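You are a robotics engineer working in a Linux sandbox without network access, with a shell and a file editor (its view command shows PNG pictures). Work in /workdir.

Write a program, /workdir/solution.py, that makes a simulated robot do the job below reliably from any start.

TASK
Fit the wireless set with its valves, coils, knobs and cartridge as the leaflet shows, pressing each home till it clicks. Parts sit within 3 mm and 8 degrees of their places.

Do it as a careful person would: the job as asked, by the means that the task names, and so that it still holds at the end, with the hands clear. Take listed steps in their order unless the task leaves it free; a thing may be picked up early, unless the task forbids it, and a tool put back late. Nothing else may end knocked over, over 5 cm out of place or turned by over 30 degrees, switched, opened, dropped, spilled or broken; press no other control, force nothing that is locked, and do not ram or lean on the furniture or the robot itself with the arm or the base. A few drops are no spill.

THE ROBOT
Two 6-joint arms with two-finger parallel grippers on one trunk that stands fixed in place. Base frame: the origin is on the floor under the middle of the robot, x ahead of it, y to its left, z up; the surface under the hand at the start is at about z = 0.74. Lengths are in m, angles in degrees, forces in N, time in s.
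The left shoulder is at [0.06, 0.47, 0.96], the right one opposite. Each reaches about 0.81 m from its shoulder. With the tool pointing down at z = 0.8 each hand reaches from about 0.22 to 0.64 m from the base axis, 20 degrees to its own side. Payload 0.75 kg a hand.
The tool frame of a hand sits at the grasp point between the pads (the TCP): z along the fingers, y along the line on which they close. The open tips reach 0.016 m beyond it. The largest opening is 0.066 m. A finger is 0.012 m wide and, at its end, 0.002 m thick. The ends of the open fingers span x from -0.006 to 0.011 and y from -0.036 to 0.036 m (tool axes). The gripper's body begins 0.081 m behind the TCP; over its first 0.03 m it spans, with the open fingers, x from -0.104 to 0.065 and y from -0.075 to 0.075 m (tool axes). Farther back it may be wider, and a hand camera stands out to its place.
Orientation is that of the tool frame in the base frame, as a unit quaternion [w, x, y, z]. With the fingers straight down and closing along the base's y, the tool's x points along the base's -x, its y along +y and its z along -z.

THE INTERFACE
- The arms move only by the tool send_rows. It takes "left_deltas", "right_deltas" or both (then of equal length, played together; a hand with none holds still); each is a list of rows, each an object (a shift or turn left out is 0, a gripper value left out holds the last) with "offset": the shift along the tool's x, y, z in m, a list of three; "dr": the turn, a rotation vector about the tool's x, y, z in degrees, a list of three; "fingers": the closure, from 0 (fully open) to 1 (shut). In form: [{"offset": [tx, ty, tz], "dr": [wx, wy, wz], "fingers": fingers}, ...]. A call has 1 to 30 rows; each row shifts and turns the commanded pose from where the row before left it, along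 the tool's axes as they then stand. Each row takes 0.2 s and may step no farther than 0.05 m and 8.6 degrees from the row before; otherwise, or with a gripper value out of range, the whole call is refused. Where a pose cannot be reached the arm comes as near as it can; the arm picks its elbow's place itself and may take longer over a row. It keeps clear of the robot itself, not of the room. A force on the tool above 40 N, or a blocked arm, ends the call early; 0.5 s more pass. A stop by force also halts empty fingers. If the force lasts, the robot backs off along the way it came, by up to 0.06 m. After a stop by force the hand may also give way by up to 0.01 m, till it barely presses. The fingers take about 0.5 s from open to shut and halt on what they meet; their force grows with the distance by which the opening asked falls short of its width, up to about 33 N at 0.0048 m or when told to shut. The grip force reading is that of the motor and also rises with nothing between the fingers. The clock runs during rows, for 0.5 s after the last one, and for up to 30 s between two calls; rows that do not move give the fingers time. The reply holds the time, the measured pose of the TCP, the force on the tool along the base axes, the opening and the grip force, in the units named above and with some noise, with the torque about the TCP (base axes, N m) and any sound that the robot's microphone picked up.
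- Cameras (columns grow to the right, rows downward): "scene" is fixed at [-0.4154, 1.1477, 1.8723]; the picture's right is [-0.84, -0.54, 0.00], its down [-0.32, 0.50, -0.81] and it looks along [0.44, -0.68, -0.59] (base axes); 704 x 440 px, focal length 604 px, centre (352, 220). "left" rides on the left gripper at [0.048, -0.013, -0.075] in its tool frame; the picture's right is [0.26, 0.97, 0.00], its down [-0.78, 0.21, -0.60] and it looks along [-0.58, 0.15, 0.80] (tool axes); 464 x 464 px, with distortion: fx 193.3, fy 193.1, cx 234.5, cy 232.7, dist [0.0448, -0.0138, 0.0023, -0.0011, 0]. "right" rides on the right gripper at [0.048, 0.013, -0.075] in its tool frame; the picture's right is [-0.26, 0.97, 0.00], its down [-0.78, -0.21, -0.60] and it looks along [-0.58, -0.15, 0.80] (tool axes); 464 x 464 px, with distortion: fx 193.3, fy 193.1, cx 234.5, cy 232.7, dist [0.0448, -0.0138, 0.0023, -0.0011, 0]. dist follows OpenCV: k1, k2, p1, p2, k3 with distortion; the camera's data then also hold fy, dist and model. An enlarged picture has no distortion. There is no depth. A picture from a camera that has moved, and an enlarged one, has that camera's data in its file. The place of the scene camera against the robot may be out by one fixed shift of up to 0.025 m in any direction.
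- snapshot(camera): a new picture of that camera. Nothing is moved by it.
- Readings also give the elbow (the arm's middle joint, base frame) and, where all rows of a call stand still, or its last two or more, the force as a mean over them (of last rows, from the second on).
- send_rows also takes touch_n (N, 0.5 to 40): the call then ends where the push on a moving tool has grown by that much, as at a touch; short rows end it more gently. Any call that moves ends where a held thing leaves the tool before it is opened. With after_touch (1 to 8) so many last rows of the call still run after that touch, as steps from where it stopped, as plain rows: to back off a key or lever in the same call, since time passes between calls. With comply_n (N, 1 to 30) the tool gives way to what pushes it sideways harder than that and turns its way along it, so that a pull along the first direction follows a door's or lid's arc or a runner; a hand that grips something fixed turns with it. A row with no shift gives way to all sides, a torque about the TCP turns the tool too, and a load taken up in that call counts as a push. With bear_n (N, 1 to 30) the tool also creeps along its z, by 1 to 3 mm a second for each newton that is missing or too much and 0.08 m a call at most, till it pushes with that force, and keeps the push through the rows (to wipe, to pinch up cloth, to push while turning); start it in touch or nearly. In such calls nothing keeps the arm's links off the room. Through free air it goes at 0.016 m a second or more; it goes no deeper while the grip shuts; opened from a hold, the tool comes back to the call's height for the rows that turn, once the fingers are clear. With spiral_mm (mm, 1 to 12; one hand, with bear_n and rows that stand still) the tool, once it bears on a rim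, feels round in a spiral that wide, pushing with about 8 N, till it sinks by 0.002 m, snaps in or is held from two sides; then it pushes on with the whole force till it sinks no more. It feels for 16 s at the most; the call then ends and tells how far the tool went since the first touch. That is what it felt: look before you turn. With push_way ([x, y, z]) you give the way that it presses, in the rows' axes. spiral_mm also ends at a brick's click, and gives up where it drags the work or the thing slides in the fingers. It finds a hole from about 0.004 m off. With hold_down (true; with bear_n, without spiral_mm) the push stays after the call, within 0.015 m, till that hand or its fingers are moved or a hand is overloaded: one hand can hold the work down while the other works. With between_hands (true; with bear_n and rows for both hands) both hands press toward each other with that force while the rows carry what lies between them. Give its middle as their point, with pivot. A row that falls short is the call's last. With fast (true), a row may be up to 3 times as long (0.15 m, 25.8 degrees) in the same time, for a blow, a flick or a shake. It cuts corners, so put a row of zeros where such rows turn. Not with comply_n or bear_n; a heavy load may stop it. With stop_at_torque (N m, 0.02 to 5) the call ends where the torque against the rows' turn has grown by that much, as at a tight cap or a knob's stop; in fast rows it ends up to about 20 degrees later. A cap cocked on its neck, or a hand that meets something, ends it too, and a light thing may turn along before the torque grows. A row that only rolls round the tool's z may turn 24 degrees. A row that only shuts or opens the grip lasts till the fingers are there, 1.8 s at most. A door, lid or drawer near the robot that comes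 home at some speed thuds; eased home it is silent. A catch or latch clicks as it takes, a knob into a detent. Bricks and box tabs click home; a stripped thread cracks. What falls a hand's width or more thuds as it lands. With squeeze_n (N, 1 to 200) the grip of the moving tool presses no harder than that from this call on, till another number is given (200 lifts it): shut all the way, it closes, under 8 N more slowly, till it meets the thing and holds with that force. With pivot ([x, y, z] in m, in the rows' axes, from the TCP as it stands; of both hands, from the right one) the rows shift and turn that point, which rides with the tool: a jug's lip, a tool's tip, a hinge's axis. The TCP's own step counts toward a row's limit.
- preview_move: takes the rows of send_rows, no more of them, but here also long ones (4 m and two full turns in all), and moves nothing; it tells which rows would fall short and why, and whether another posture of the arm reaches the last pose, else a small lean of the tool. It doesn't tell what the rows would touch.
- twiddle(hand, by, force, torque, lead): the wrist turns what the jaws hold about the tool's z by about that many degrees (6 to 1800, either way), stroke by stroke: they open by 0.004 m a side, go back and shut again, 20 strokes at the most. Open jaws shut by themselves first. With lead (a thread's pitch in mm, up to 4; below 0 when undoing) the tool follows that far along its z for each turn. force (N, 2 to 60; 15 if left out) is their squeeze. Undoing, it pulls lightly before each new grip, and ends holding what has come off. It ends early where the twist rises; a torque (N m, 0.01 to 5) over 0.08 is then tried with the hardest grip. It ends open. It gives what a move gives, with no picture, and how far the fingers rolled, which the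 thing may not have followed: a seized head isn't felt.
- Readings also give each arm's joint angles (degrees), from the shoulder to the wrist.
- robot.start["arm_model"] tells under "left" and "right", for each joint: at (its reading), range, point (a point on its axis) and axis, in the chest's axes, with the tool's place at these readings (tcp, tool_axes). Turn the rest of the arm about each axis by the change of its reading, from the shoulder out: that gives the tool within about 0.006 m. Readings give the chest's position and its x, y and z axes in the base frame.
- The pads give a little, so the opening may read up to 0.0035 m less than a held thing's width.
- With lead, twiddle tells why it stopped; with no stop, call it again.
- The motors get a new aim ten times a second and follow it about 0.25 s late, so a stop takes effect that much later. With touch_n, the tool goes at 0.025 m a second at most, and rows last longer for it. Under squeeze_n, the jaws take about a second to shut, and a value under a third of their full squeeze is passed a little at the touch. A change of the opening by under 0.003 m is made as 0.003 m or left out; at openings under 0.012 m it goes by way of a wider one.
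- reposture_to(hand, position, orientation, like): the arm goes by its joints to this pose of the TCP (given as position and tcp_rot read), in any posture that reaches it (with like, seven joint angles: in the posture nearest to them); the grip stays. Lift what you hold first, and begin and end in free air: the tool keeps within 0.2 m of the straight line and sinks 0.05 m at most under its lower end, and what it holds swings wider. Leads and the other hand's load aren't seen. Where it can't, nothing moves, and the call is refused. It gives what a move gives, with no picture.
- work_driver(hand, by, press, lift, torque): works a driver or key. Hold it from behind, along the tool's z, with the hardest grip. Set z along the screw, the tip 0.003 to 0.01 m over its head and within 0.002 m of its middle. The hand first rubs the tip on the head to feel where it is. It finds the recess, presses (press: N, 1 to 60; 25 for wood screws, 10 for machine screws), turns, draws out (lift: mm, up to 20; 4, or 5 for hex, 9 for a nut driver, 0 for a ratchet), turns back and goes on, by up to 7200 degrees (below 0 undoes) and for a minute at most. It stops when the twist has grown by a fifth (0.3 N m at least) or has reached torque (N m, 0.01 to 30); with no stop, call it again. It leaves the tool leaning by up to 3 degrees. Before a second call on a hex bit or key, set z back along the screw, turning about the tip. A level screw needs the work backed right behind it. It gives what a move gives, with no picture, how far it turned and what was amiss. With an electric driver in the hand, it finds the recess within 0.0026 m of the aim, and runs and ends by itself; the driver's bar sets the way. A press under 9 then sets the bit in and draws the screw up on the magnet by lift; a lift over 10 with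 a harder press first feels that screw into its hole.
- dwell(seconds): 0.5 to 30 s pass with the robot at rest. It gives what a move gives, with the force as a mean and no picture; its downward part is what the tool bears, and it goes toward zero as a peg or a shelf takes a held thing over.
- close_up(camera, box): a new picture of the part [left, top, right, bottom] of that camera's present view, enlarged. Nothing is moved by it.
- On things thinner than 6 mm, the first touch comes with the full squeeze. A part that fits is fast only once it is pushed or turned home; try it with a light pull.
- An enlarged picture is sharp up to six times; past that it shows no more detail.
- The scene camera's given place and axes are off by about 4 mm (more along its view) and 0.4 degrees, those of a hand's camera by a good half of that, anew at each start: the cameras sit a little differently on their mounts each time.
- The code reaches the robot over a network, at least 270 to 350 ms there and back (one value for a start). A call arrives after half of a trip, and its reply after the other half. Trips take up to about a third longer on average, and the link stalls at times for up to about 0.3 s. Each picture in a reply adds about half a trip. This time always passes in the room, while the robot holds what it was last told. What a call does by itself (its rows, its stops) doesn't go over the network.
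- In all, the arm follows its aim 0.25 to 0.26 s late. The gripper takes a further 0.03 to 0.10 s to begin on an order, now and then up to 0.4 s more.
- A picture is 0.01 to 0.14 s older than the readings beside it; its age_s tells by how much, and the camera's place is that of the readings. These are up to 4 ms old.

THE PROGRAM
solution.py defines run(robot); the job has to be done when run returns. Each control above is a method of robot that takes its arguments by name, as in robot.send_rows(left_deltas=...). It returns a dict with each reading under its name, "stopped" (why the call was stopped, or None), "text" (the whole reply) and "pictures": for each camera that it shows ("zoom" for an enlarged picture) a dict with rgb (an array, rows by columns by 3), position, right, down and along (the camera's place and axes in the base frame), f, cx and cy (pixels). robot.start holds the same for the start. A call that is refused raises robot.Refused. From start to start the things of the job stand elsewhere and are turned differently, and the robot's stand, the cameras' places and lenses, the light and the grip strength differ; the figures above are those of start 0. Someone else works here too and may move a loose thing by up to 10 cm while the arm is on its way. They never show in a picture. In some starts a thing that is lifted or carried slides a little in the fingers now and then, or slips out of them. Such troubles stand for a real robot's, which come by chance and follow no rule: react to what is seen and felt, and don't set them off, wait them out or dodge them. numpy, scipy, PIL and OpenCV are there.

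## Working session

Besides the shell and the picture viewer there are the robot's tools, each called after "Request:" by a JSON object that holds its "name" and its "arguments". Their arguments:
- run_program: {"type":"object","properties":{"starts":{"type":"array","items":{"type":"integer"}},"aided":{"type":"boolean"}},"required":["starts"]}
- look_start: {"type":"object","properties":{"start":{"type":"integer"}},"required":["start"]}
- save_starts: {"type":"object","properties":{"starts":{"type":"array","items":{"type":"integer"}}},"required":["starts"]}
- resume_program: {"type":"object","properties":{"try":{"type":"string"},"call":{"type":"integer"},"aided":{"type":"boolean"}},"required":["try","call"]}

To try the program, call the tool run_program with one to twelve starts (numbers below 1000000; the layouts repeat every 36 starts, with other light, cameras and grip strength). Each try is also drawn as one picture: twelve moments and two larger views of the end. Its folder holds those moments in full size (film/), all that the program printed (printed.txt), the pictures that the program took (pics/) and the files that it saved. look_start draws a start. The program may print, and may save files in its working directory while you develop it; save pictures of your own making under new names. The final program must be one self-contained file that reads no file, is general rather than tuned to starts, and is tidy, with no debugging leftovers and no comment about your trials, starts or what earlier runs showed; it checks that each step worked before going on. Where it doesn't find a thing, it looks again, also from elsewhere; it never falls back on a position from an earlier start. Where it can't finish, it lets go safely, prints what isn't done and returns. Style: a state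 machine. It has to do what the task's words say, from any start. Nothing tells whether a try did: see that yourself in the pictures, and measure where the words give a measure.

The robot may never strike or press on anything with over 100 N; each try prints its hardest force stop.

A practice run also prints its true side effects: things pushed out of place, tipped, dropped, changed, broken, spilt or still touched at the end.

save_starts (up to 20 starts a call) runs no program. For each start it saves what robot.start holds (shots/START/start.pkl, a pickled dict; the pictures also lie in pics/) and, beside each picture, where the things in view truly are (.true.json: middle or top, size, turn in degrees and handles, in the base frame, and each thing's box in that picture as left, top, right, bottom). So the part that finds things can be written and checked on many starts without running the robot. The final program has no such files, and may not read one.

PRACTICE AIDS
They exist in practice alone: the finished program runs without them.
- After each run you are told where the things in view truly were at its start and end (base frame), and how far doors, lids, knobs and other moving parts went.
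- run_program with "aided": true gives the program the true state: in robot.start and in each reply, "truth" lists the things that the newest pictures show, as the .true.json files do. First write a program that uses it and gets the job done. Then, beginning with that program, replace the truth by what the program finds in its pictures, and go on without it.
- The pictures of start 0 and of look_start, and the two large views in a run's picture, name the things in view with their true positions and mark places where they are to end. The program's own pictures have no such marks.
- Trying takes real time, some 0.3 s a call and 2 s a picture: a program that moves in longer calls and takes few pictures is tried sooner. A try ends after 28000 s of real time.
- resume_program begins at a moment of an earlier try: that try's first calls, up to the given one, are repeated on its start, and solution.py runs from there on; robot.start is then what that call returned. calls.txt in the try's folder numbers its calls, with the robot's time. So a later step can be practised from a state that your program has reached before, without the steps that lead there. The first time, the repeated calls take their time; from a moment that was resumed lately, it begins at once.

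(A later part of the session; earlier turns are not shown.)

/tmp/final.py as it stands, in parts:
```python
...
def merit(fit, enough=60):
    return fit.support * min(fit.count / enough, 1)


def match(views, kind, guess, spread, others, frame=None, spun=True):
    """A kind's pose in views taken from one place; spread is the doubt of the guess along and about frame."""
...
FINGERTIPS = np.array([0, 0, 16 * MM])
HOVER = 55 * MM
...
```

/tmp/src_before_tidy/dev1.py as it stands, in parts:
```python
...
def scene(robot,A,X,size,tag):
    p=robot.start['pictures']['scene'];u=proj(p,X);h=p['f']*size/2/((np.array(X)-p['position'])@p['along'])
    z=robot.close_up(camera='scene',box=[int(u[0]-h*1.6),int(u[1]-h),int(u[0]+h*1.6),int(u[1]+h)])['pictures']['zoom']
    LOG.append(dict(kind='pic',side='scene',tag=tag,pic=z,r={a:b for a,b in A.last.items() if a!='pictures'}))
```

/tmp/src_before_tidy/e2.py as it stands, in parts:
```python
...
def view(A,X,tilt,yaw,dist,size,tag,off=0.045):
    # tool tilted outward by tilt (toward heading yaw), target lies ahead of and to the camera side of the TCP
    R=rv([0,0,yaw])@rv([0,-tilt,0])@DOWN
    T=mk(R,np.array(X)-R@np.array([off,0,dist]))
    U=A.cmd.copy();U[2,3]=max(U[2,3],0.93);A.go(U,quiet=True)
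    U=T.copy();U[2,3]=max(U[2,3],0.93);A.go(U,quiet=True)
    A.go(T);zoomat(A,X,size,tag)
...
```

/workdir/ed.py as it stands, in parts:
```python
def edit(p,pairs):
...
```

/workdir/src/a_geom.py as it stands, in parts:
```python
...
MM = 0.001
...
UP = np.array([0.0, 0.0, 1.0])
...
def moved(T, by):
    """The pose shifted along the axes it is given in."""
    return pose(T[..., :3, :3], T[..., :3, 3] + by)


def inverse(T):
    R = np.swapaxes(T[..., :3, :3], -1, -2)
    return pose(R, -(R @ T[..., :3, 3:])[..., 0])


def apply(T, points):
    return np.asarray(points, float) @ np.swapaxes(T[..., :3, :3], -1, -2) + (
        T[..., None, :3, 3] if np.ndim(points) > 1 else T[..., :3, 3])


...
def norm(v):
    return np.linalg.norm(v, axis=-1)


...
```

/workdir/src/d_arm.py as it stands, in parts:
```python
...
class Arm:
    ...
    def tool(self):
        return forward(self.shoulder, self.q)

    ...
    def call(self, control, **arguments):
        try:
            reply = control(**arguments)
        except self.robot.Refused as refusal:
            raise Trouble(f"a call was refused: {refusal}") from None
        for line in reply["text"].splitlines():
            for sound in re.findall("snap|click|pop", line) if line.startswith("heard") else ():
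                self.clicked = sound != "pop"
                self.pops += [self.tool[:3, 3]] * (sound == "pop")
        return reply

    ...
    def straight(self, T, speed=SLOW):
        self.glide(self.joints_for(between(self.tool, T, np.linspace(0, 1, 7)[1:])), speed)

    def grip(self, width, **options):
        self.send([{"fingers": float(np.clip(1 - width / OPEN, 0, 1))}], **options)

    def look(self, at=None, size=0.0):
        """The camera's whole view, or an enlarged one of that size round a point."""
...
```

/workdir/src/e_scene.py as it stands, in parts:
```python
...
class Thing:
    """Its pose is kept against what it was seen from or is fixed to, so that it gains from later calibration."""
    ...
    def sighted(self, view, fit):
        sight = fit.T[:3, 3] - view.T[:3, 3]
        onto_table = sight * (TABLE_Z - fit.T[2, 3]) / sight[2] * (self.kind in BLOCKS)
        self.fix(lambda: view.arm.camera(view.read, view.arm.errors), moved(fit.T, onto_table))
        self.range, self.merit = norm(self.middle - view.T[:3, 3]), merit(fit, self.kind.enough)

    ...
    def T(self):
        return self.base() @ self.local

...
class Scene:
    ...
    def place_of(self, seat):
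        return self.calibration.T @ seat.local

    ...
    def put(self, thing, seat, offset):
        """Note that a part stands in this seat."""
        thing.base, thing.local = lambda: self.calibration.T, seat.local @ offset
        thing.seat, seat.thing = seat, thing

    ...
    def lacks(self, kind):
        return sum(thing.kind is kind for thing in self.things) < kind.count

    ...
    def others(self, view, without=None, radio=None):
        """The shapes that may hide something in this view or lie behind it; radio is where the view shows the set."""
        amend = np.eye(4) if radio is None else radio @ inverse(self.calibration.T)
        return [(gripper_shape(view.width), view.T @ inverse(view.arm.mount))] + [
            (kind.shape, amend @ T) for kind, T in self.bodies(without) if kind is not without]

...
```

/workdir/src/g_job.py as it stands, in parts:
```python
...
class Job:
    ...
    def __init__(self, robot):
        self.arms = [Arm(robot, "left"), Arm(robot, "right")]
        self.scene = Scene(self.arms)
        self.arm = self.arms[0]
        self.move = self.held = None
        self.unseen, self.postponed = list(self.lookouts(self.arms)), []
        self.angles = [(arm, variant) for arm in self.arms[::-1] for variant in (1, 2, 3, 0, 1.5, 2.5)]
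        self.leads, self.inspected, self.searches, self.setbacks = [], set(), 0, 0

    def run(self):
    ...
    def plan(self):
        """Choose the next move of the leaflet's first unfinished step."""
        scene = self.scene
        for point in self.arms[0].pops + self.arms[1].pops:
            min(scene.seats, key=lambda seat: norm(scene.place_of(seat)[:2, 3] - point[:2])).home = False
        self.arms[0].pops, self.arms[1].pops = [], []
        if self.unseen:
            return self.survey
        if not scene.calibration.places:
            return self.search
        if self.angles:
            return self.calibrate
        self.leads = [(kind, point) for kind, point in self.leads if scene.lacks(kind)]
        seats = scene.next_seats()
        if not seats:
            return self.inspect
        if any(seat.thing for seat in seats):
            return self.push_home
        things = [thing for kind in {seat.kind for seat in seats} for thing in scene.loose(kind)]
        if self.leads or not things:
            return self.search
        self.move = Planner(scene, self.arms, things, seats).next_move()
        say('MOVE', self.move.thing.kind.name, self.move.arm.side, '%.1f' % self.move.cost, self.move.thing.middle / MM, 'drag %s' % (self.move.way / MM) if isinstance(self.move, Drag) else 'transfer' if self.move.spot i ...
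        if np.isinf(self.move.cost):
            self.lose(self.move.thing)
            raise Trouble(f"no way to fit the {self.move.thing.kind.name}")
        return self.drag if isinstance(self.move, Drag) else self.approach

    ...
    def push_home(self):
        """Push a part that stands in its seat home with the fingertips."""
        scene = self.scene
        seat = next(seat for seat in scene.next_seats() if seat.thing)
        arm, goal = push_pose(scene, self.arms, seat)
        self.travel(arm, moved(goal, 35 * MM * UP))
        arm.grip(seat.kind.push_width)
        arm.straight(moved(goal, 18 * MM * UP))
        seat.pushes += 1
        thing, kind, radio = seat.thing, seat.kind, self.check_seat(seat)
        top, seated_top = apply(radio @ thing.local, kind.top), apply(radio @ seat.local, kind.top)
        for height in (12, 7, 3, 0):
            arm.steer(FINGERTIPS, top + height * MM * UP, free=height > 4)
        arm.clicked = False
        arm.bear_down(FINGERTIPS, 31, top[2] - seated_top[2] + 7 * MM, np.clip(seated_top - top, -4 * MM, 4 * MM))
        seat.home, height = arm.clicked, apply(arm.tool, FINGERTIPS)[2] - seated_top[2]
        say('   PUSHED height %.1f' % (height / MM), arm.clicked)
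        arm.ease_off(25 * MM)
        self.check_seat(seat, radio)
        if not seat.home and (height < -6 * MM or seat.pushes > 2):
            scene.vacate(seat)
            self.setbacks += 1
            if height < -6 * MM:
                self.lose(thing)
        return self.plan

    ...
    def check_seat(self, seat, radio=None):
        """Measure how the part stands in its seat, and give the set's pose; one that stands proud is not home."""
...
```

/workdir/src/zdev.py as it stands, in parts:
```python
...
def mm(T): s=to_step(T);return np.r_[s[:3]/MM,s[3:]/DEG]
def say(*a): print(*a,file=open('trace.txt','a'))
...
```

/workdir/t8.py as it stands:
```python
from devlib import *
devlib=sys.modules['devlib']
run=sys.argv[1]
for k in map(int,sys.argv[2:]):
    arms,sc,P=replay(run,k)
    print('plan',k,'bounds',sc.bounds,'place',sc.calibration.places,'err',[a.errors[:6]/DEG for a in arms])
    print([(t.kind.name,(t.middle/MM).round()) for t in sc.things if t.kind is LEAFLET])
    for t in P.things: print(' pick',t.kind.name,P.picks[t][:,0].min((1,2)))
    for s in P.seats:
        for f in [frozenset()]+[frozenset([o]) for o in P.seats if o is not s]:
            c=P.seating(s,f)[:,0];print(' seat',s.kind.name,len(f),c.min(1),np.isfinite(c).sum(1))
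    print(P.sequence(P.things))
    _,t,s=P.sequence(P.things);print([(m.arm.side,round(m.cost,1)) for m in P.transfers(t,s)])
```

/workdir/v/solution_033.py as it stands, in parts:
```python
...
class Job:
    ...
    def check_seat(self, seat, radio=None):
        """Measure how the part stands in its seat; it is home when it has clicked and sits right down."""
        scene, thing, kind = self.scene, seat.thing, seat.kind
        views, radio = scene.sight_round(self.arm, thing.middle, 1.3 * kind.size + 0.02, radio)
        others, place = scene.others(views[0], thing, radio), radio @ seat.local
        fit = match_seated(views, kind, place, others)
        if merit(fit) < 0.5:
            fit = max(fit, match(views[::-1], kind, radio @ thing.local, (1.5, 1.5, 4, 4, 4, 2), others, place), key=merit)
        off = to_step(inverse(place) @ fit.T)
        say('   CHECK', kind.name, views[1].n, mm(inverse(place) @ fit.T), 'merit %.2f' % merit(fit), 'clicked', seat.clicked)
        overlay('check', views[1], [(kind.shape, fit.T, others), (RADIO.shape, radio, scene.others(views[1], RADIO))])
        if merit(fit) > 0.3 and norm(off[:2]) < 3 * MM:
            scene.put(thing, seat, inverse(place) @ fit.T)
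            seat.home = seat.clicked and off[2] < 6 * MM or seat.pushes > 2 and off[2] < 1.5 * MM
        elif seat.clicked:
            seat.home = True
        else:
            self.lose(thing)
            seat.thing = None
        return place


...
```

```bash
cd /workdir && sed -n 420,460p src/g_job.py && cat src/e_scene.py && cat src/e_find.py && cat build.sh && cat src/zdev.py
```

```text
            raise Trouble(f"the {kind.name} slipped out")
        views, radio = scene.sight_round(arm, apply(scene.place_of(seat), kind.tip) + 0.02 * UP, 0.1, self.move.radio)
        self.move.radio = radio
        others = scene.others(views[0], thing, radio)
        spread = np.r_[np.array([3, 2, 3]) * MM, np.array([3, 5, 3]) * DEG]
        fit = Fit(views, kind.shape, thing.T, spread, others, 2 * MM, pose(arm.tool[:3, :3], thing.middle))
        pins, in_sight = fit.support_of(kind.marks)
        aloft = thing.T[2, 3] > (radio @ seat.local)[2, 3] + kind.travel + 4 * MM
        if kind is VALVE and aloft and (pins < 0.3 or in_sight < 8):
            fit = match(views, kind, fit.T, (2, 2, 2, 2, 2, 2), others)
            say('   respun %.2f %d' % (pins, in_sight), mm(inverse(thing.T) @ fit.T), fit.support_of(kind.marks))
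        if fit.support < 0.5:
            self.check_hold()
        else:
            thing.fix(thing.base, fit.T)
        [overlay('seat', v, [(kind.shape, thing.T, others), (RADIO.shape, radio, scene.others(v, RADIO))]) for v in views]
        places = radio @ seat.local @ kind.symmetry
        place = places[np.argmax(likeness_of_turns(places, thing.T))]
        say('   off', views[1].n, mm(inverse(place) @ thing.T), 'sup %.2f' % fit.support, 'force', arm.force)
        return place

    def check_seat(self, seat, radio=None):
        """Measure how the part stands in its seat, and give the set's pose; one that stands proud is not home."""
        scene, thing, kind = self.scene, seat.thing, seat.kind
        views, radio = scene.sight_round(self.arm, thing.middle, 1.3 * kind.size + 0.02, radio)
        others, place = scene.others(views[0], thing, radio), radio @ seat.local
        fit = match_seated(views, kind, place, others)
        if merit(fit) < 0.5:
            askew = match(views[::-1], kind, radio @ thing.local, (1.5, 1.5, 4, 4, 4, 2), others, place)
            fit = max(fit, askew, key=merit)
        off = to_step(inverse(place) @ fit.T)
        say('   CHECK', kind.name, views[1].n, mm(inverse(place) @ fit.T), 'merit %.2f' % merit(fit), 'clicked', seat.home)
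        overlay('check', views[1], [(kind.shape, fit.T, others), (RADIO.shape, radio, scene.others(views[1], RADIO))])
        if merit(fit) > 0.5 and norm(off[:2]) < 3 * MM:
            scene.put(thing, seat, inverse(place) @ fit.T)
            seat.home &= off[2] < 9 * MM
        return radio


def run(robot):
    Job(robot).run()


# ---------------------------------------------------------------- what is where

class Thing:
    """Its pose is kept against what it was seen from or is fixed to, so that it gains from later calibration."""

    def __init__(self, kind):
        self.kind, self.range, self.merit, self.seat = kind, np.inf, 0.0, None

    def fix(self, base, T):
        self.base, self.local = base, inverse(base()) @ T

    def sighted(self, view, fit):
        sight = fit.T[:3, 3] - view.T[:3, 3]
        onto_table = sight * (TABLE_Z - fit.T[2, 3]) / sight[2] * (self.kind in BLOCKS)
        self.fix(lambda: view.arm.camera(view.read, view.arm.errors), moved(fit.T, onto_table))
        self.range, self.merit = norm(self.middle - view.T[:3, 3]), merit(fit, self.kind.enough)

    @property
    def T(self):
        return self.base() @ self.local

    @property
    def middle(self):
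        return apply(self.T, self.kind.middle)

    def is_double_of(self, other):
        """Whether this is just another reading of that thing."""
        offset = apply(inverse(other.T), self.middle) - other.kind.middle
        inside = np.abs(offset) < np.ptp(other.kind.shape.corners, axis=0) / 2
        if self.kind in PARTS:
            return self.kind is other.kind and not self.seat and inside.all()
        return self.kind is other.kind or self.kind in BLOCKS and other.kind in BLOCKS and inside[:2].all()


class Seat:
    """A place in the set for one part."""

    def __init__(self, kind, local):
        self.kind, self.local, self.thing = kind, local, None
        self.home, self.pushes = False, 0


class Scene:
    """The set, the table's bounds (near, far, right, left) and the things found so far."""

    def __init__(self, arms):
        self.calibration, self.things = Calibration(arms), []
        self.seats = [Seat(kind, local) for kind in PARTS for local in kind.seats]
        self.bounds, self.bound_ranges = np.array([0.17, 0.83, -0.7, 0.5]), np.full(4, np.inf)
        self.doubted = False

    def place_of(self, seat):
        return self.calibration.T @ seat.local

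    def next_seats(self):
        """The unfinished seats of the leaflet's first unfinished step."""
        steps = ([seat for seat in self.seats if seat.kind in step and not seat.home] for step in STEPS)
        return next((seats for seats in steps if seats), [])

    def put(self, thing, seat, offset):
        """Note that a part stands in this seat."""
        thing.base, thing.local = lambda: self.calibration.T, seat.local @ offset
        thing.seat, seat.thing = seat, thing

    def vacate(self, seat):
        """Note that the part in this seat counts as loose again."""
        seat.thing.seat, seat.thing, seat.pushes = None, None, 0

    def lacks(self, kind):
        return sum(thing.kind is kind for thing in self.things) < kind.count

    def loose(self, kind):
        return [thing for thing in self.things if thing.kind is kind and thing.seat is None]

    def bodies(self, without=None):
        """The kinds and poses of all that is known, but for one thing or a list of them."""
        return ([(RADIO, self.calibration.T)] if self.calibration.places else []) + [
            (thing.kind, thing.T) for thing in self.things if thing not in np.ravel(without)]

    def room(self, without=None, filled=()):
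        return Room(self.bodies(without) + [(seat.kind, self.place_of(seat)) for seat in filled], self.bounds)

    def others(self, view, without=None, radio=None):
        """The shapes that may hide something in this view or lie behind it; radio is where the view shows the set."""
        amend = np.eye(4) if radio is None else radio @ inverse(self.calibration.T)
        return [(gripper_shape(view.width), view.T @ inverse(view.arm.mount))] + [
            (kind.shape, amend @ T) for kind, T in self.bodies(without) if kind is not without]

    def hidden(self, view, kinds):
        """The pixels taken up by the hand, the seated parts and all things of these kinds."""
        return view.covered(self.others(view)[:1] + [(kind.envelope, T) for kind, T in self.bodies() if kind in kinds]
                            + [(thing.kind.envelope, thing.T) for thing in self.things if thing.seat])

    def fit_set(self, views, guess, doubt):
        """The set's pose in views taken from one place, from a guess that is good to doubt (mm)."""
        others = self.others(views[0], RADIO)
        seen = Edges(views[0], RADIO.shape, guess, others).points
        frame = guess @ pose(p=seen.mean(0) if len(seen) else RADIO.middle)
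        return match(views, RADIO, guess, doubt * np.array([1, 1, 0.7, 0.2, 0.2, 0.25]), others, frame)

    def calibrate(self, views, fit):
        arm, T = views[0].arm, fit.T
        jump = norm(apply(T, RADIO.middle) - apply(self.calibration.T, RADIO.middle)) if self.calibration.places else 0
        fit = Fit(views, RADIO.shape, T, [0.03] * 3 + [0.1] * 3, self.others(views[0], RADIO), 1.5 * MM)
        self.calibration.add(views[0], fit, set_moved=self.calibration.count(arm) > 1 and jump > 30 * MM)
        for view in views:
            view.T = arm.camera(view.read, arm.errors)

    def sight_set(self, view):
        """Find the set in a whole view and calibrate on it; tells whether it showed."""
        hidden, fits = self.hidden(view, ()), []
        if self.calibration.places:
            if colour_score(view, RADIO, self.calibration.T, hidden)[1].mean() < 0.15:
                return False
            fits.append(self.fit_set([view], self.calibration.T, 10 if self.calibration.count(view.arm) else 22))
        if not fits or fits[0].support < 0.7:
            guesses = [fit.T for fit in fits] + candidates(view, RADIO, hidden, (0.2, 0.7, -0.4, 0.3))
            fits += [self.fit_set([view], guess, 12) for guess in guesses]
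        fit, views = max(fits, key=merit, default=None), [view]
        if fit and fit.support > 0.5 and fit.count > 70:
            views.append(view.arm.look(apply(fit.T, fit.edges[0].points.mean(0)), 0.3))
            fit = self.fit_set(views, fit.T, 4)
            if fit.support > 0.65:
                self.calibrate(views, fit)
                return True
        return False

    def sight_round(self, arm, point, size, last=None):
        """A whole and an enlarged view of a place on the set, and the set's pose in them.

        last is the pose as it was just seen from nearby; it stands where little of the set shows.
        """
        views = [arm.look(), arm.look(point, size)]
        if last is not None:
            spread, frame = np.repeat([1.5 * MM, 0.6 * DEG], 3), pose(p=point)
            fit = Fit(views, RADIO.shape, last, spread, self.others(views[0], RADIO, last), 2.5 * MM, frame)
            say('   set tracked', views[0].n, mm(inverse(frame) @ fit.T @ inverse(last) @ frame), '%.2f %d' % (fit.support, fit.count))
            if fit.support > 0.6:
                return views, fit.T
        guess = self.calibration.T if last is None else last
        fit = self.fit_set(views, guess, 7)
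        if fit.support < 0.6:
            fit = max(fit, self.fit_set(views, self.calibration.T, 14), key=merit)
        say('   set', views[0].n, mm(inverse(self.calibration.T) @ fit.T), '%.2f %d' % (fit.support, fit.count))
        near = norm(apply(fit.T @ inverse(guess), point) - point) < 35 * MM
        if near and fit.count > 30 and fit.support > np.interp(fit.count, (30, 50, 120), (0.8, 0.6, 0.45)):
            return views, fit.T
        due = len(Edges(views[0], RADIO.shape, guess, self.others(views[0], RADIO, guess)).points)
        if due > 100 and (last is None or not near or fit.support < 0.25):
            self.doubted = True
            raise Trouble("the set is not where it was")
        return views, guess

    def sight_edges(self, view):
        """Update those bounds of the table that this view shows from nearer than before."""
        lines = np.arange(0.05, 1.05, 5 * MM), np.arange(-0.85, 0.65, 5 * MM)
        grid, eye = box(*lines, (TABLE_Z,)).reshape(len(lines[0]), -1, 3), view.T[:3, 3]
        wood = view.read_off(np.where(self.hidden(view, KINDS), np.nan, view.likeness("wood pine brown")), grid)
        wood[norm(grid - eye) > 0.65] = np.nan
        for k, (axis, outward, least) in enumerate(((0, -1, -0.33), (0, 1, 0.78), (1, -1, 0.55), (1, 1, 0.4))):
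            low, high = self.bounds[2:] if axis == 0 else self.bounds[:2]
            strip = np.compress((lines[1 - axis] > low + 0.04) & (lines[1 - axis] < high - 0.04), wood, 1 - axis)
            seen = np.isfinite(strip).sum(1 - axis)
            share = np.where(seen > 15, np.nansum(strip, 1 - axis) / np.maximum(seen, 1), np.nan)
            step = np.nan_to_num(np.convolve(share, np.repeat([-1, 1], 4) * outward / 4, "same"))
            step *= (lines[axis] * outward > least) & (np.roll(share, -3 * outward) < 0.15)
            edge = lines[axis][step.argmax()] - 2.5 * MM
            distance = np.hypot(edge - eye[axis], eye[2] - TABLE_Z)
            if step.max() > 0.5 and distance < self.bound_ranges[k]:
                self.bounds[k], self.bound_ranges[k] = edge, distance

    def measure(self, arm, kind, guess, thing=None):
        """An enlarged view of a thing that lies about here, and its best fit."""
        view, tilt = arm.look(apply(guess, kind.middle), 1.5 * kind.size + 0.02), 8 if kind is VALVE else 2
        ignored = [other for other in self.things if other is thing or kind in BLOCKS and other.kind in BLOCKS]
        return view, match([view], kind, guess, (9, 9, 5, tilt, tilt, 10), self.others(view, ignored))

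    def confirm(self, arm, thing):
        """Measure a part anew; tells whether it is still there."""
        view, fit = self.measure(arm, thing.kind, thing.T, thing)
        if merit(fit) < 0.6:
            askew = match([view], thing.kind, thing.T, (9, 9, 10, 20, 20, 10), self.others(view, thing))
            fit = max(fit, askew, key=merit)
            say('  loosely %.2f' % merit(fit))
        if merit(fit) > 0.48:
            thing.sighted(view, fit)
        return merit(fit) > 0.48

    def observe(self, arm, wanted=()):
        """Look from where the arm is: refit what is in sight, add what is new and forget what is gone."""
        view = arm.look()
        self.sight_set(view)
        if not self.calibration.count(arm):
            return
        for kind in KINDS[1:]:
            larger = [RADIO] if kind is LEAFLET else [RADIO, LEAFLET] + BLOCKS[:2] * (kind is BLOCKS[2])
            seen = [self.follow_up(view, kind, guess)
                    for guess in candidates(view, kind, self.hidden(view, larger), self.bounds)]
            for thing in self.loose(kind):
                if thing not in seen and self.is_gone(view, thing):
                    self.things.remove(thing)
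        for kind in wanted:
            self.find_strays(view, kind)
        ranked, self.things = sorted(self.things, key=lambda thing: -thing.merit), []
        for thing in ranked:
            if not any(thing.is_double_of(better) for better in self.things):
                self.things.append(thing)
        self.sight_edges(view)

    def follow_up(self, view, kind, guess):
        """The thing at a pose that the view suggests, if there is one; it is measured where that may tell more."""
        middle, eye = apply(guess, kind.middle), view.T[:3, 3]
        thing = next((t for t in self.loose(kind) if norm(t.middle - middle) < 0.35 * kind.size), None)
        if thing:
            farthest, least = max(0.8 * thing.range, 0.4 * (thing.merit < 0.7)), 0.8 * thing.merit
        else:
            farthest, least = min(0.55, 2.5 * (eye[2] - TABLE_Z)), 0.45
        if norm(middle - eye) < farthest:
            zoom, fit = self.measure(view.arm, kind, guess, thing)
            if merit(fit, kind.enough) > least:
                if not thing:
                    thing = Thing(kind)
                    self.things.append(thing)
                thing.sighted(zoom, fit)
        return thing

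    def is_gone(self, view, thing):
        """Whether the thing fails to show where this view has a clear sight of its place."""
        names, points = thing.kind.probes[0]
        if norm(thing.middle - view.T[:3, 3]) > 0.3:
            return False
        layer = np.where(view.covered(self.others(view, thing)), 1, view.likeness(names))
        faded = np.nan_to_num(view.read_off(layer, apply(thing.T, points)), nan=1).mean() < 0.2
        return faded and (thing.kind in PARTS or merit(self.measure(view.arm, thing.kind, thing.T, thing)[1]) < 0.5)

    def find_strays(self, view, kind):
        """Look for a missing part that lies askew or on top of something."""
        room, eye = self.room(), view.T[:3, 3]
        known, points = self.others(view), []
        for ray in odd_spots(view, kind, known, self.hidden(view, [LEAFLET])):
            line = eye + np.arange(0.08, 0.5, 2 * MM)[:, None] * ray
            gaps = np.minimum(room.gaps(line), line[:, 2] - TABLE_Z)
            near = (gaps < kind.tell_height) & (np.minimum.accumulate(gaps) > 0)
            if ray[2] < -0.3:
                points += [point for point in line[1:][near[1:] & ~near[:-1]] if self.on_table(point[None], 0)]
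        for point in points[:5]:
            if self.lacks(kind):
                zoom = view.arm.look(point, 1.2 * kind.size + 2 * norm(kind.tell - kind.middle) + 0.02)
                fit = match_any_way(zoom, kind, unit(point - eye), point[2] - kind.tell_height, self.others(zoom))
                say('  stray', zoom.n, kind.name, point / MM, fit and apply(fit.T, kind.middle) / MM, fit and 'tilt %.0f merit %.2f' % (np.arccos(fit.T[2, 2]) / DEG, merit(fit)))
                fit and overlay('stray', zoom, [(kind.shape, fit.T, self.others(zoom))])
                if fit and merit(fit) > 0.52:
                    self.things.append(Thing(kind))
                    self.things[-1].sighted(zoom, fit)

    def on_table(self, points, margin):
        return np.all((points[:, :2] > self.bounds[::2] + margin) & (points[:, :2] < self.bounds[1::2] - margin))

    def free_spots(self, room, kind):
        """Resting poses for a part, well clear of everything."""
        x0, x1, y0, y1 = self.bounds + np.array([1, -1, 1, -1]) * (kind.size / 2 + 15 * MM)
        points = box(np.arange(x0, min(x1, 0.62), 0.02), np.arange(y0, y1, 0.02), (TABLE_Z + 0.01,))
        gaps, spots = room.gaps(points) - kind.size / 2, []
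        while len(points) and gaps.max() > 12 * MM and len(spots) < 50:
            spots.append(points[np.argmax(np.minimum(gaps, 0.05) - 0.1 * np.abs(points[:, 1]))] * (1, 1, 0))
            apart = norm(points[:, :2] - spots[-1][:2]) > 0.03 + 0.1 * abs(spots[-1][1])
            points, gaps = points[apart], gaps[apart]
        rests = kind.resting(combined(all_round(12 if len(kind.headings) > 1 else 6), kind.lying))
        return moved(rests, np.reshape(spots, (-1, 1, 3))).reshape(-1, 4, 4)


# ---------------------------------------------------------------- finding things in pictures

def colour_score(view, kind, poses, hidden):
    """How well the kind's probes show their colours at these poses, and the share of each group that is in sight."""
    score, sight = 1.0, []
    for names, points in kind.probes:
        values = view.read_off(np.where(hidden, np.nan, view.likeness(names)), apply(poses, points))
        seen = np.isfinite(values).mean(-1)
        score = score * (np.nan_to_num(values).mean(-1) + 0.5 * (1 - seen))
        sight.append(seen)
    return score ** (1 / len(kind.probes)), np.array(sight)


def candidates(view, kind, hidden, area):
    """Poses within the area (x0, x1, y0, y1) at which the colours suggest such a thing on the table, best first."""
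    names, points = kind.probes[0]
    rests = kind.resting(kind.headings @ kind.lying[0])
    keys = apply(rests, points.mean(0))
    grid = np.stack(np.meshgrid(np.arange(*area[:2], kind.pitch), np.arange(*area[2:], kind.pitch), [0]), -1)[:, :, 0]
    key_colour = np.nan_to_num(view.read_off(view.likeness(names) * ~hidden, grid + keys[:, 2].mean() * UP))
    seeds = grid[ndimage.uniform_filter(key_colour, int(25 * MM / kind.pitch) | 1) > 0.18]
    seeds = seeds[::1 + len(seeds) * len(rests) // 150000]
    poses = moved(rests, seeds[:, None] - keys * (1, 1, 0)).reshape(-1, 4, 4)
    scores = [colour_score(view, kind, batch, hidden) for batch in batches(poses, 10000)]
    score = np.concatenate([score * (sight.min(0) > 0.3) for score, sight in scores])
    good = np.flatnonzero(score > kind.least)
    poses, found = poses[good[np.argsort(-score[good])]], []
    while len(poses) and len(found) <= kind.count:
        found.append(poses[0])
        poses = poses[norm(apply(poses, kind.middle) - apply(poses[0], kind.middle)) > 0.35 * kind.size]
    return found


def odd_spots(view, kind, known, hidden):
    """Rays along which the part's telling colour shows although nothing known has it there, best first."""
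    expected, tell = view.render(known), kind.tell_colour
    colour, *spread = CLASSES[tell]
    alike = norm((hue(expected) - hue(colour)) / spread) < 2.2
    layer = view.likeness(tell) * ~view.spread(alike & np.any(expected != WOOD, -1), 2)
    if kind is KNOB:
        layer = np.maximum(layer, 3 * view.likeness("marks") * ~view.spread(np.any(expected != PANEL, -1), 2))
    width = {KNOB: 16, VALVE: 5, CARTRIDGE: 3}.get(kind, 12)
    layer = cv2.GaussianBlur((layer * ~hidden).astype(np.float32), (0, 0), width)
    rows, columns = np.nonzero((layer == ndimage.maximum_filter(layer, 25)) & (layer > 0.15))
    return unit(view.rays(np.c_[columns, rows][np.argsort(-layer[rows, columns])]))


def match_any_way(view, kind, ray, floor, others):
    """The best fit of a part whose telling point is seen along this ray, however it rests on a floor of that height."""
    eye, fits = view.T[:3, 3], []
    shifts = box(*[np.linspace(-9, 9, 11) * kind.size / 70] * 2, (0,))
    for turned, tilt in ((kind.steady, 3), (kind.askew, 12)):
        rough = []
        for T in kind.resting(turned, floor):
            tell = apply(T, kind.tell)
            distance = (tell[2] - eye[2]) / ray[2]
            T = moved(T, eye + distance * ray - tell)
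            edges = Edges(view, kind.shape, T, others, spacing=5)
            edges.thin_out(120)
            if len(edges.points) > 12:
                blur = float(np.clip(np.round(1 * MM * view.f / distance), 1, 8))
                scores = np.average(edges.agreement(edges.pixels(moved(T, shifts)), blur), 1, edges.weights)
                rough.append((scores.max(), moved(T, shifts[scores.argmax()])))
        fits += [match([view], kind, T, (5, 5, 3 + tilt / 2, tilt, tilt, 9), others, pose(p=apply(T, kind.tell)))
                 for _, T in sorted(rough, key=lambda pair: -pair[0])[:4]]
        if max(map(merit, fits), default=0) > 0.7:
            break
    return max(fits, key=merit, default=None)


def level_frame(kind, T):
    """Upright axes at the thing's middle, with x along its own z axis if that lies flat."""
    along = T[:3, 2] if abs(T[2, 2]) < 0.8 else T[:3, 0]
    return pose(rot(2, heading(along)), apply(T, kind.middle))


def merit(fit, enough=60):
    return fit.support * min(fit.count / enough, 1)


def match(views, kind, guess, spread, others, frame=None, spun=True):
    """A kind's pose in views taken from one place; spread is the doubt of the guess along and about frame."""
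    frame, spread = level_frame(kind, guess) if frame is None else frame, np.array(spread) * np.repeat([MM, DEG], 3)
    start = seek(views[0], kind.shape, guess, spread, others, frame)[0]
    fit = Fit(views, kind.shape, guess, spread, others, 0.3 * spread[:3].max(), frame, start)
    if spun and len(kind.spins) > 1 and fit.support_of(kind.marks)[0] < 0.6:
        outlines = [Edges(views[-1], kind.shape, fit.T @ spin, others, only=kind.marks) for spin in kind.spins]
        blur = 1.4 if kind in (KNOB, VALVE) else 3.0
        scores = [np.sum(e.agreement(e.pixels(fit.T @ spin), blur) - 0.3) if len(e.points) > 3 else 0
                  for e, spin in zip(outlines, kind.spins)]
        spin = kind.spins[np.argmax(scores - norm(to_step(kind.spins)[:, 3:]))]
        guess, fit.T = guess @ spin, fit.T @ spin
    return Fit(views, kind.shape, guess, spread, others, 0.15 * spread[:3].max(), frame, fit.T)


def match_seated(views, kind, place, others):
    """The pose of a part that stands upright in its seat, at whatever height."""
    heights = np.arange(-1 * MM, kind.travel + 1 * MM, 0.4 * MM)
    spins = kind.spins if kind is KNOB else np.eye(4)[None]
    poses = place @ moved(spins[:, None], heights[:, None] * UP).reshape(-1, 4, 4)
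    edges, best = Edges(views[-1], kind.shape, moved(place, 2 * MM * UP), others), 0
    if len(edges.points) > 3:
        best = np.average(edges.agreement(edges.pixels(poses), 1.4), 1, edges.weights).argmax()
    return Fit(views, kind.shape, poses[best], np.repeat([0.5 * MM, 3 * MM, 2 * DEG], (2, 1, 3)), others, 1.2 * MM)
#!/bin/bash
# build.sh [final]
cd /workdir
if [ "$1" = final ]; then cat src/[a-h]_*.py | grep -vE '^\s*(say\(|overlay\(|\[overlay\(|fit and overlay\()' > ${2:-solution.py}
else cat src/[a-h]_*.py src/zdev.py > solution.py; fi
python3 -c "import ast;ast.parse(open('${2:-solution.py}').read())"


# ---- development hooks
import pickle, time, sys, traceback
np.set_printoptions(precision=1,suppress=True,linewidth=170)
LOG=[];T0=time.process_time()
def mm(T): s=to_step(T);return np.r_[s[:3]/MM,s[3:]/DEG]
def say(*a): print(*a,file=open('trace.txt','a'))
_look=Arm.look
def look(self,at=None,size=0.0):
    v=_look(self,at,size);v.n=len(LOG);LOG.append(dict(side=self.side,read=v.read,errors=self.errors.copy(),width=v.width,T=v.T,f=v.f,centre=v.centre,jpg=cv2.imencode('.jpg',v.rgb,[1,96])[1]));return v
Arm.look=look
def overlay(name,view,pairs):
    LOG[view.n]['poses']=[T for _,T,_ in pairs]
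    im=np.ascontiguousarray(view.rgb.copy())
    for shape,T,others in pairs:
        e=Edges(view,shape,T,others)
        if len(e.points)<2: continue
        at,sure=e.search(T,2.5)
        for a,b,s in zip(e.pixels(T),at,sure):
            x,y=np.rint(a).astype(int);im[max(y,0):y+1,max(x,0):x+2]=(0,255,255) if s>.3 and norm(a-b)<1.5 else (255,0,255)
    cv2.imwrite('o%03d_%s.jpg'%(view.n,name.replace(' ','')),im[...,::-1])
_measure=Scene.measure
def measure(self,arm,kind,guess,thing=None):
    v,f=_measure(self,arm,kind,guess,thing);LOG[v.n].update(kind=kind.name,guess=guess,fit=f.T,merit=merit(f),bodies=[(k.name,T) for k,T in self.bodies(thing)])
    say('  measure',v.n,kind.name,apply(f.T,kind.middle)/MM,'merit %.2f'%merit(f),'known' if thing else '');overlay(kind.name,v,[(kind.shape,f.T,self.others(v,thing))]);return v,f
Scene.measure=measure
_cal=Scene.calibrate
def calibrate(self,views,fit):
    d=mm(inverse(self.calibration.T)@fit.T) if self.calibration.places else 0;_cal(self,views,fit);say('  calib',views[0].n,views[0].arm.side,'%.2f %d'%(fit.support,fit.count),d,views[0].arm.errors/np.r_[[DEG]*6,[MM]*3,[DEG]*3])
Scene.calibrate=calibrate
MOVES=[]
_call=Arm.call
def call(self,control,**k):
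    r=_call(self,control,**k)
    extra=[l for l in r['text'].splitlines() if l.startswith(('heard','stopped')) or 'reach' in l]
    if extra: say('  reply',extra)
    return r
Arm.call=call
_note=Arm.note
def note(self,reply):
    _note(self,reply);self.time=reply['time'];self.force=np.array(reply.get(self.side + "_mean force", reply[self.side + "_wrist_force"]))
    if hasattr(self,'aim'):
        f=sys._getframe(2);names=[]
        while f and len(names)<4: names.append(f.f_code.co_name);f=f.f_back
        MOVES.append(dict(side=self.side,t=self.time,aim=self.aim.copy(),read=self.read.copy(),lead=SAG,force=self.force,width=self.width,names=names))
Arm.note=note
_run=run
def run(robot):
    try: _run(robot)
    except Exception: traceback.print_exc(file=sys.stdout)
    finally: pickle.dump(LOG,open('views.pkl','wb'));pickle.dump(MOVES,open('moves.pkl','wb'));say('cpu',time.process_time()-T0)
PLANS=[]
_pinit=Planner.__init__
def pinit(self,scene,arms,things,seats):
    PLANS.append(dict(things=[(t.kind.name,t.T,scene.seats.index(t.seat) if t.seat else None) for t in scene.things],home=[s.home for s in scene.seats],bounds=scene.bounds.copy(),place=scene.calibration.places[-1],
        arms=[(a.errors.copy(),a.read.copy(),list(a.mishaps)) for a in arms],pick=[scene.things.index(t) for t in things],seats=[scene.seats.index(s) for s in seats]))
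    pickle.dump(PLANS,open('plans.pkl','wb'));say('  planner',len(PLANS)-1);_pinit(self,scene,arms,things,seats)
Planner.__init__=pinit
_steer=Arm.steer
def steer(self,*a,**k):
    self.miss=_steer(self,*a,**k);return self.miss
Arm.steer=steer
```

```bash
cd /workdir && cat > /tmp/e1.py <<'EOF'
from ed import edit
edit('d_arm.py',[('''                self.clicked = sound != "pop"
                self.pops += [self.tool[:3, 3]] * (sound == "pop")
''','''                self.clicked, here = sound != "pop", self.tool[:2, 3]
                self.pops = [pop for pop in self.pops if norm(pop - here) > 30 * MM] + [here] * (sound == "pop")
''')])
edit('e_scene.py',[('''    """A place in the set for one part."""
''','''    """A place in the set for one part. It is home once it has clicked, unless it is seen to stand proud."""
'''),
('''        self.home, self.pushes = False, 0
''','''        self.clicked, self.proud, self.vacated, self.pushes = False, False, False, 0

    @property
    def home(self):
        return self.clicked and not self.proud
'''),
('''        thing.seat, seat.thing = seat, thing
''','''        thing.seat, seat.thing, seat.vacated = seat, thing, False
'''),
('''        seat.thing.seat, seat.thing, seat.pushes = None, None, 0
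''','''        seat.thing.seat, seat.thing, seat.vacated, seat.pushes = None, None, True, 0
'''),
('''        for kind in wanted:
            self.find_strays(view, kind)
''','''        for kind in wanted:
            self.find_seated(view, kind)
            self.find_strays(view, kind)
'''),
('''    def find_strays(self, view, kind):
''','''    def find_seated(self, view, kind):
        """Look whether a missing part still stands in the seat where it was left."""
        for seat in self.seats:
            place = self.place_of(seat)
            if seat.kind is kind and seat.vacated and self.lacks(kind) and norm(place[:3, 3] - view.T[:3, 3]) < 0.3:
                zoom = view.arm.look(apply(place, kind.middle), 1.5 * kind.size + 0.02)
                guess = moved(place, kind.travel / 2 * UP)
                fit = match([zoom], kind, guess, (4, 4, 6, 4, 4, 4), self.others(zoom), place)
                say('  seated?', zoom.n, kind.name, mm(inverse(place) @ fit.T), 'merit %.2f' % merit(fit))
                if merit(fit) > 0.6:
                    self.things.append(Thing(kind))
                    self.things[-1].sighted(zoom, fit)
                    self.put(self.things[-1], seat, inverse(place) @ fit.T)

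    def find_strays(self, view, kind):
''')])
edit('g_job.py',[('''norm(scene.place_of(seat)[:2, 3] - point[:2])).home = False
''','''norm(scene.place_of(seat)[:2, 3] - point)).clicked = False
'''),
('''        self.held = None
        arm.grip(move.width + 12 * MM)
        arm.straight(moved(arm.tool, HOVER * UP))
        seat.home = arm.clicked
''','''        self.held, seat.clicked, seat.proud = None, arm.clicked, False
        arm.grip(move.width + 12 * MM)
        arm.straight(moved(arm.tool, HOVER * UP))
        seat.clicked = arm.clicked
'''),
('''        thing, kind, radio = seat.thing, seat.kind, self.check_seat(seat)
''','''        thing, kind, radio = seat.thing, seat.kind, self.check_seat(seat)
        if seat.home:
            arm.straight(moved(goal, 35 * MM * UP))
            return self.plan
'''),
('''        seat.home, height = arm.clicked, apply(arm.tool, FINGERTIPS)[2] - seated_top[2]
''','''        height = apply(arm.tool, FINGERTIPS)[2] - seated_top[2]
        seat.clicked, seat.proud = seat.clicked or arm.clicked, False
'''),
('''            seat.home &= off[2] < 9 * MM
''','''            seat.proud = off[2] > 9 * MM
'''),
("'clicked', seat.home)","'clicked', seat.clicked)")])
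EOF
python3 /tmp/e1.py && grep -n "\.home" src/[a-h]_*.py src/zdev.py t8.py plantest.py
```

```text
src/e_scene.py:63:        steps = ([seat for seat in self.seats if seat.kind in step and not seat.home] for step in STEPS)
src/g_job.py:39:            if not seat.home:
src/g_job.py:273:        if seat.home:
src/g_job.py:286:        if not seat.home and (height < -6 * MM or seat.pushes > 2):
src/zdev.py:56:    PLANS.append(dict(things=[(t.kind.name,t.T,scene.seats.index(t.seat) if t.seat else None) for t in scene.things],home=[s.home for s in scene.seats],bounds=scene.bounds.copy(),place=scene.calibration.places[-1],
```

```bash
cd /workdir && ls; python3 - <<'EOF'
import glob,re,collections
c=collections.Counter()
for f in sorted(glob.glob('**/trace.txt',recursive=True)):
    st=None
    for l in open(f):
        if l.startswith('STATE'): st=l.split()[1]
        elif 'heard' in l:
            c[(st,re.findall("heard[^']*",l)[0][:40])]+=1
for k,v in c.most_common(): print(v,k)
EOF
```

```text
armcal.py
ba.py
build.sh
cal3.pkl
clipcal.py
cls.py
coilcal.py
devlib.py
ed.py
fix2.py
fix3.py
fixtest.py
known.py
lay.py
lint.py
mem.py
mont.py
mv.py
oddtest.py
ortho.py
p1.py
p2.py
partcal.py
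partcal2.py
pics
plantest.py
rect.py
runs
setcal.py
setcal2.py
setcal3.py
setcal4.py
shots
show.py
sm.py
solution.py
src
start0
surv.py
sysid.py
t.py
t1.py
t2.py
t3.py
t4.py
t5.py
t6.py
t7.py
t8.py
t9.py
tr.sh
v
450 ('press', 'heard: snap')
20 ('push_home', 'heard: snap')
5 ('carry', 'heard: thud')
5 ('grasp', 'heard: pop')
1 ('recover', 'heard: pop')
1 (None, 'heard: thud')
1 ('lay_down', 'heard: thud')
```

```bash
cd /workdir && python3 - <<'EOF'
from ed import edit
edit('g_job.py',[('''        arm.straight(moved(arm.tool, HOVER * UP))
        seat.clicked = arm.clicked
''','''        arm.straight(moved(arm.tool, HOVER * UP))
''')])
EOF
grep -n "home" t8.py plantest.py; ./build.sh && ./build.sh final /tmp/final.py && python3 lint.py /tmp/final.py; awk 'length>120' /tmp/final.py; wc /tmp/final.py; ls runs | tail -3; grep -n "STATE\|stray\|measure" runs/042_start40/trace.txt | tail -60
```

```text
  2191  14365 114655 /tmp/final.py
042_start42
042_start43
042_start44
1937:STATE search t=3335
1939:  measure 916 coil block [ 487.9 -422.3  758.9] merit 0.41 
1940:  measure 917 valve block [ 491.6 -355.5  748. ] merit 0.63 
1941:  measure 918 cartridge rest [ 410.4 -404.   748.9] merit 0.14 
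1942:  measure 919 knob [ 680.3 -265.4  754.4] merit 0.00 
1943:STATE plan t=3352
1944:STATE search t=3352
1946:  measure 921 coil block [528.1 286.6 750.9] merit 0.04 
1947:  measure 922 valve block [477.6 253.5 751.3] merit 0.11 
1948:  measure 923 valve block [490.1 358.9 755.7] merit 0.06 
1949:  measure 924 cartridge rest [444.9 475.9 747.9] merit 0.16 
1950:  measure 925 cartridge rest [476.3 480.6 744.3] merit 0.12 
1951:STATE plan t=3371
1952:STATE search t=3371
1954:  measure 927 coil block [ 526.8 -497.6  753.6] merit 0.31 
1955:  measure 928 coil block [ 446.1 -451.5  752.6] merit 0.13 
1956:  measure 929 valve block [ 416.7 -503.7  753.3] merit 0.17 
1957:  measure 930 cartridge rest [ 413.5 -485.5  743.5] merit 0.00 
1958:  measure 931 cartridge rest [ 405.5 -505.5  743.5] merit 0.00 
1959:STATE plan t=3386
1960:STATE search t=3386
1962:  measure 933 valve block [437.3 178.8 744.9] merit 0.19 
1963:  measure 934 valve block [507.4 241.2 751.5] merit 0.30 
1964:  measure 935 cartridge rest [413.5 246.5 743.5] merit 0.00 
1965:  measure 936 valve [625.  185.2 759.1] merit 0.19 
1966:STATE plan t=3397
1967:STATE search t=3397
1969:  measure 938 coil block [ 528.8 -155.1  758.7] merit 0.16 
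1970:  measure 939 coil block [ 528.  -105.8  755.2] merit 0.15 
1971:  measure 940 valve block [566.9 -81.9 753.9] merit 0.01 
1972:  measure 941 valve block [ 522.3 -206.8  756.8] merit 0.17 
1973:  measure 942 cartridge rest [ 561.5 -237.5  743.5] merit 0.00 
1974:  measure 943 cartridge rest [ 525.5 -141.5  743.5] merit 0.00 
1975:  measure 944 valve [592.4 -63.3 759.5] merit 0.13 
1976:STATE plan t=3406
1977:STATE search t=3406
1979:STATE plan t=3423
1980:STATE search t=3423
1982:  measure 947 coil block [ 545.9 -395.6  751.8] merit 0.00 
1983:  measure 948 coil block [ 554.4 -318.7  755.7] merit 0.01 
1984:  measure 949 valve block [ 581.9 -336.   754.7] merit 0.02 
1985:  measure 950 cartridge rest [ 551.7 -328.8  742.4] merit 0.00 
1986:  measure 951 cartridge rest [ 552.  -422.2  744.3] merit 0.00 
1987:STATE plan t=3434
1988:STATE search t=3434
1990:  measure 953 coil block [513.5 366.5 752.5] merit 0.00 
1991:  measure 954 coil block [561.5 318.5 752.5] merit 0.00 
1992:  measure 955 valve block [488.6 360.3 752.5] merit 0.00 
1993:  measure 956 valve block [558.1 428.5 751.9] merit 0.00 
1994:  measure 957 cartridge rest [561.5 382.5 743.5] merit 0.00 
1995:  measure 958 cartridge rest [565.5 406.5 743.5] merit 0.00 
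1996:STATE plan t=3449
1997:STATE search t=3449
1999:  measure 960 coil block [ 521.5 -481.5  752.5] merit 0.00 
2000:  measure 961 coil block [ 545.8 -554.   752.4] merit 0.00 
2001:  measure 962 valve block [ 568.3 -533.8  752.2] merit 0.03 
2002:  measure 963 cartridge rest [ 545.5 -429.5  743.5] merit 0.00 
2003:STATE plan t=3465
2004:STATE search t=3465
2005:STATE finish t=3465
```

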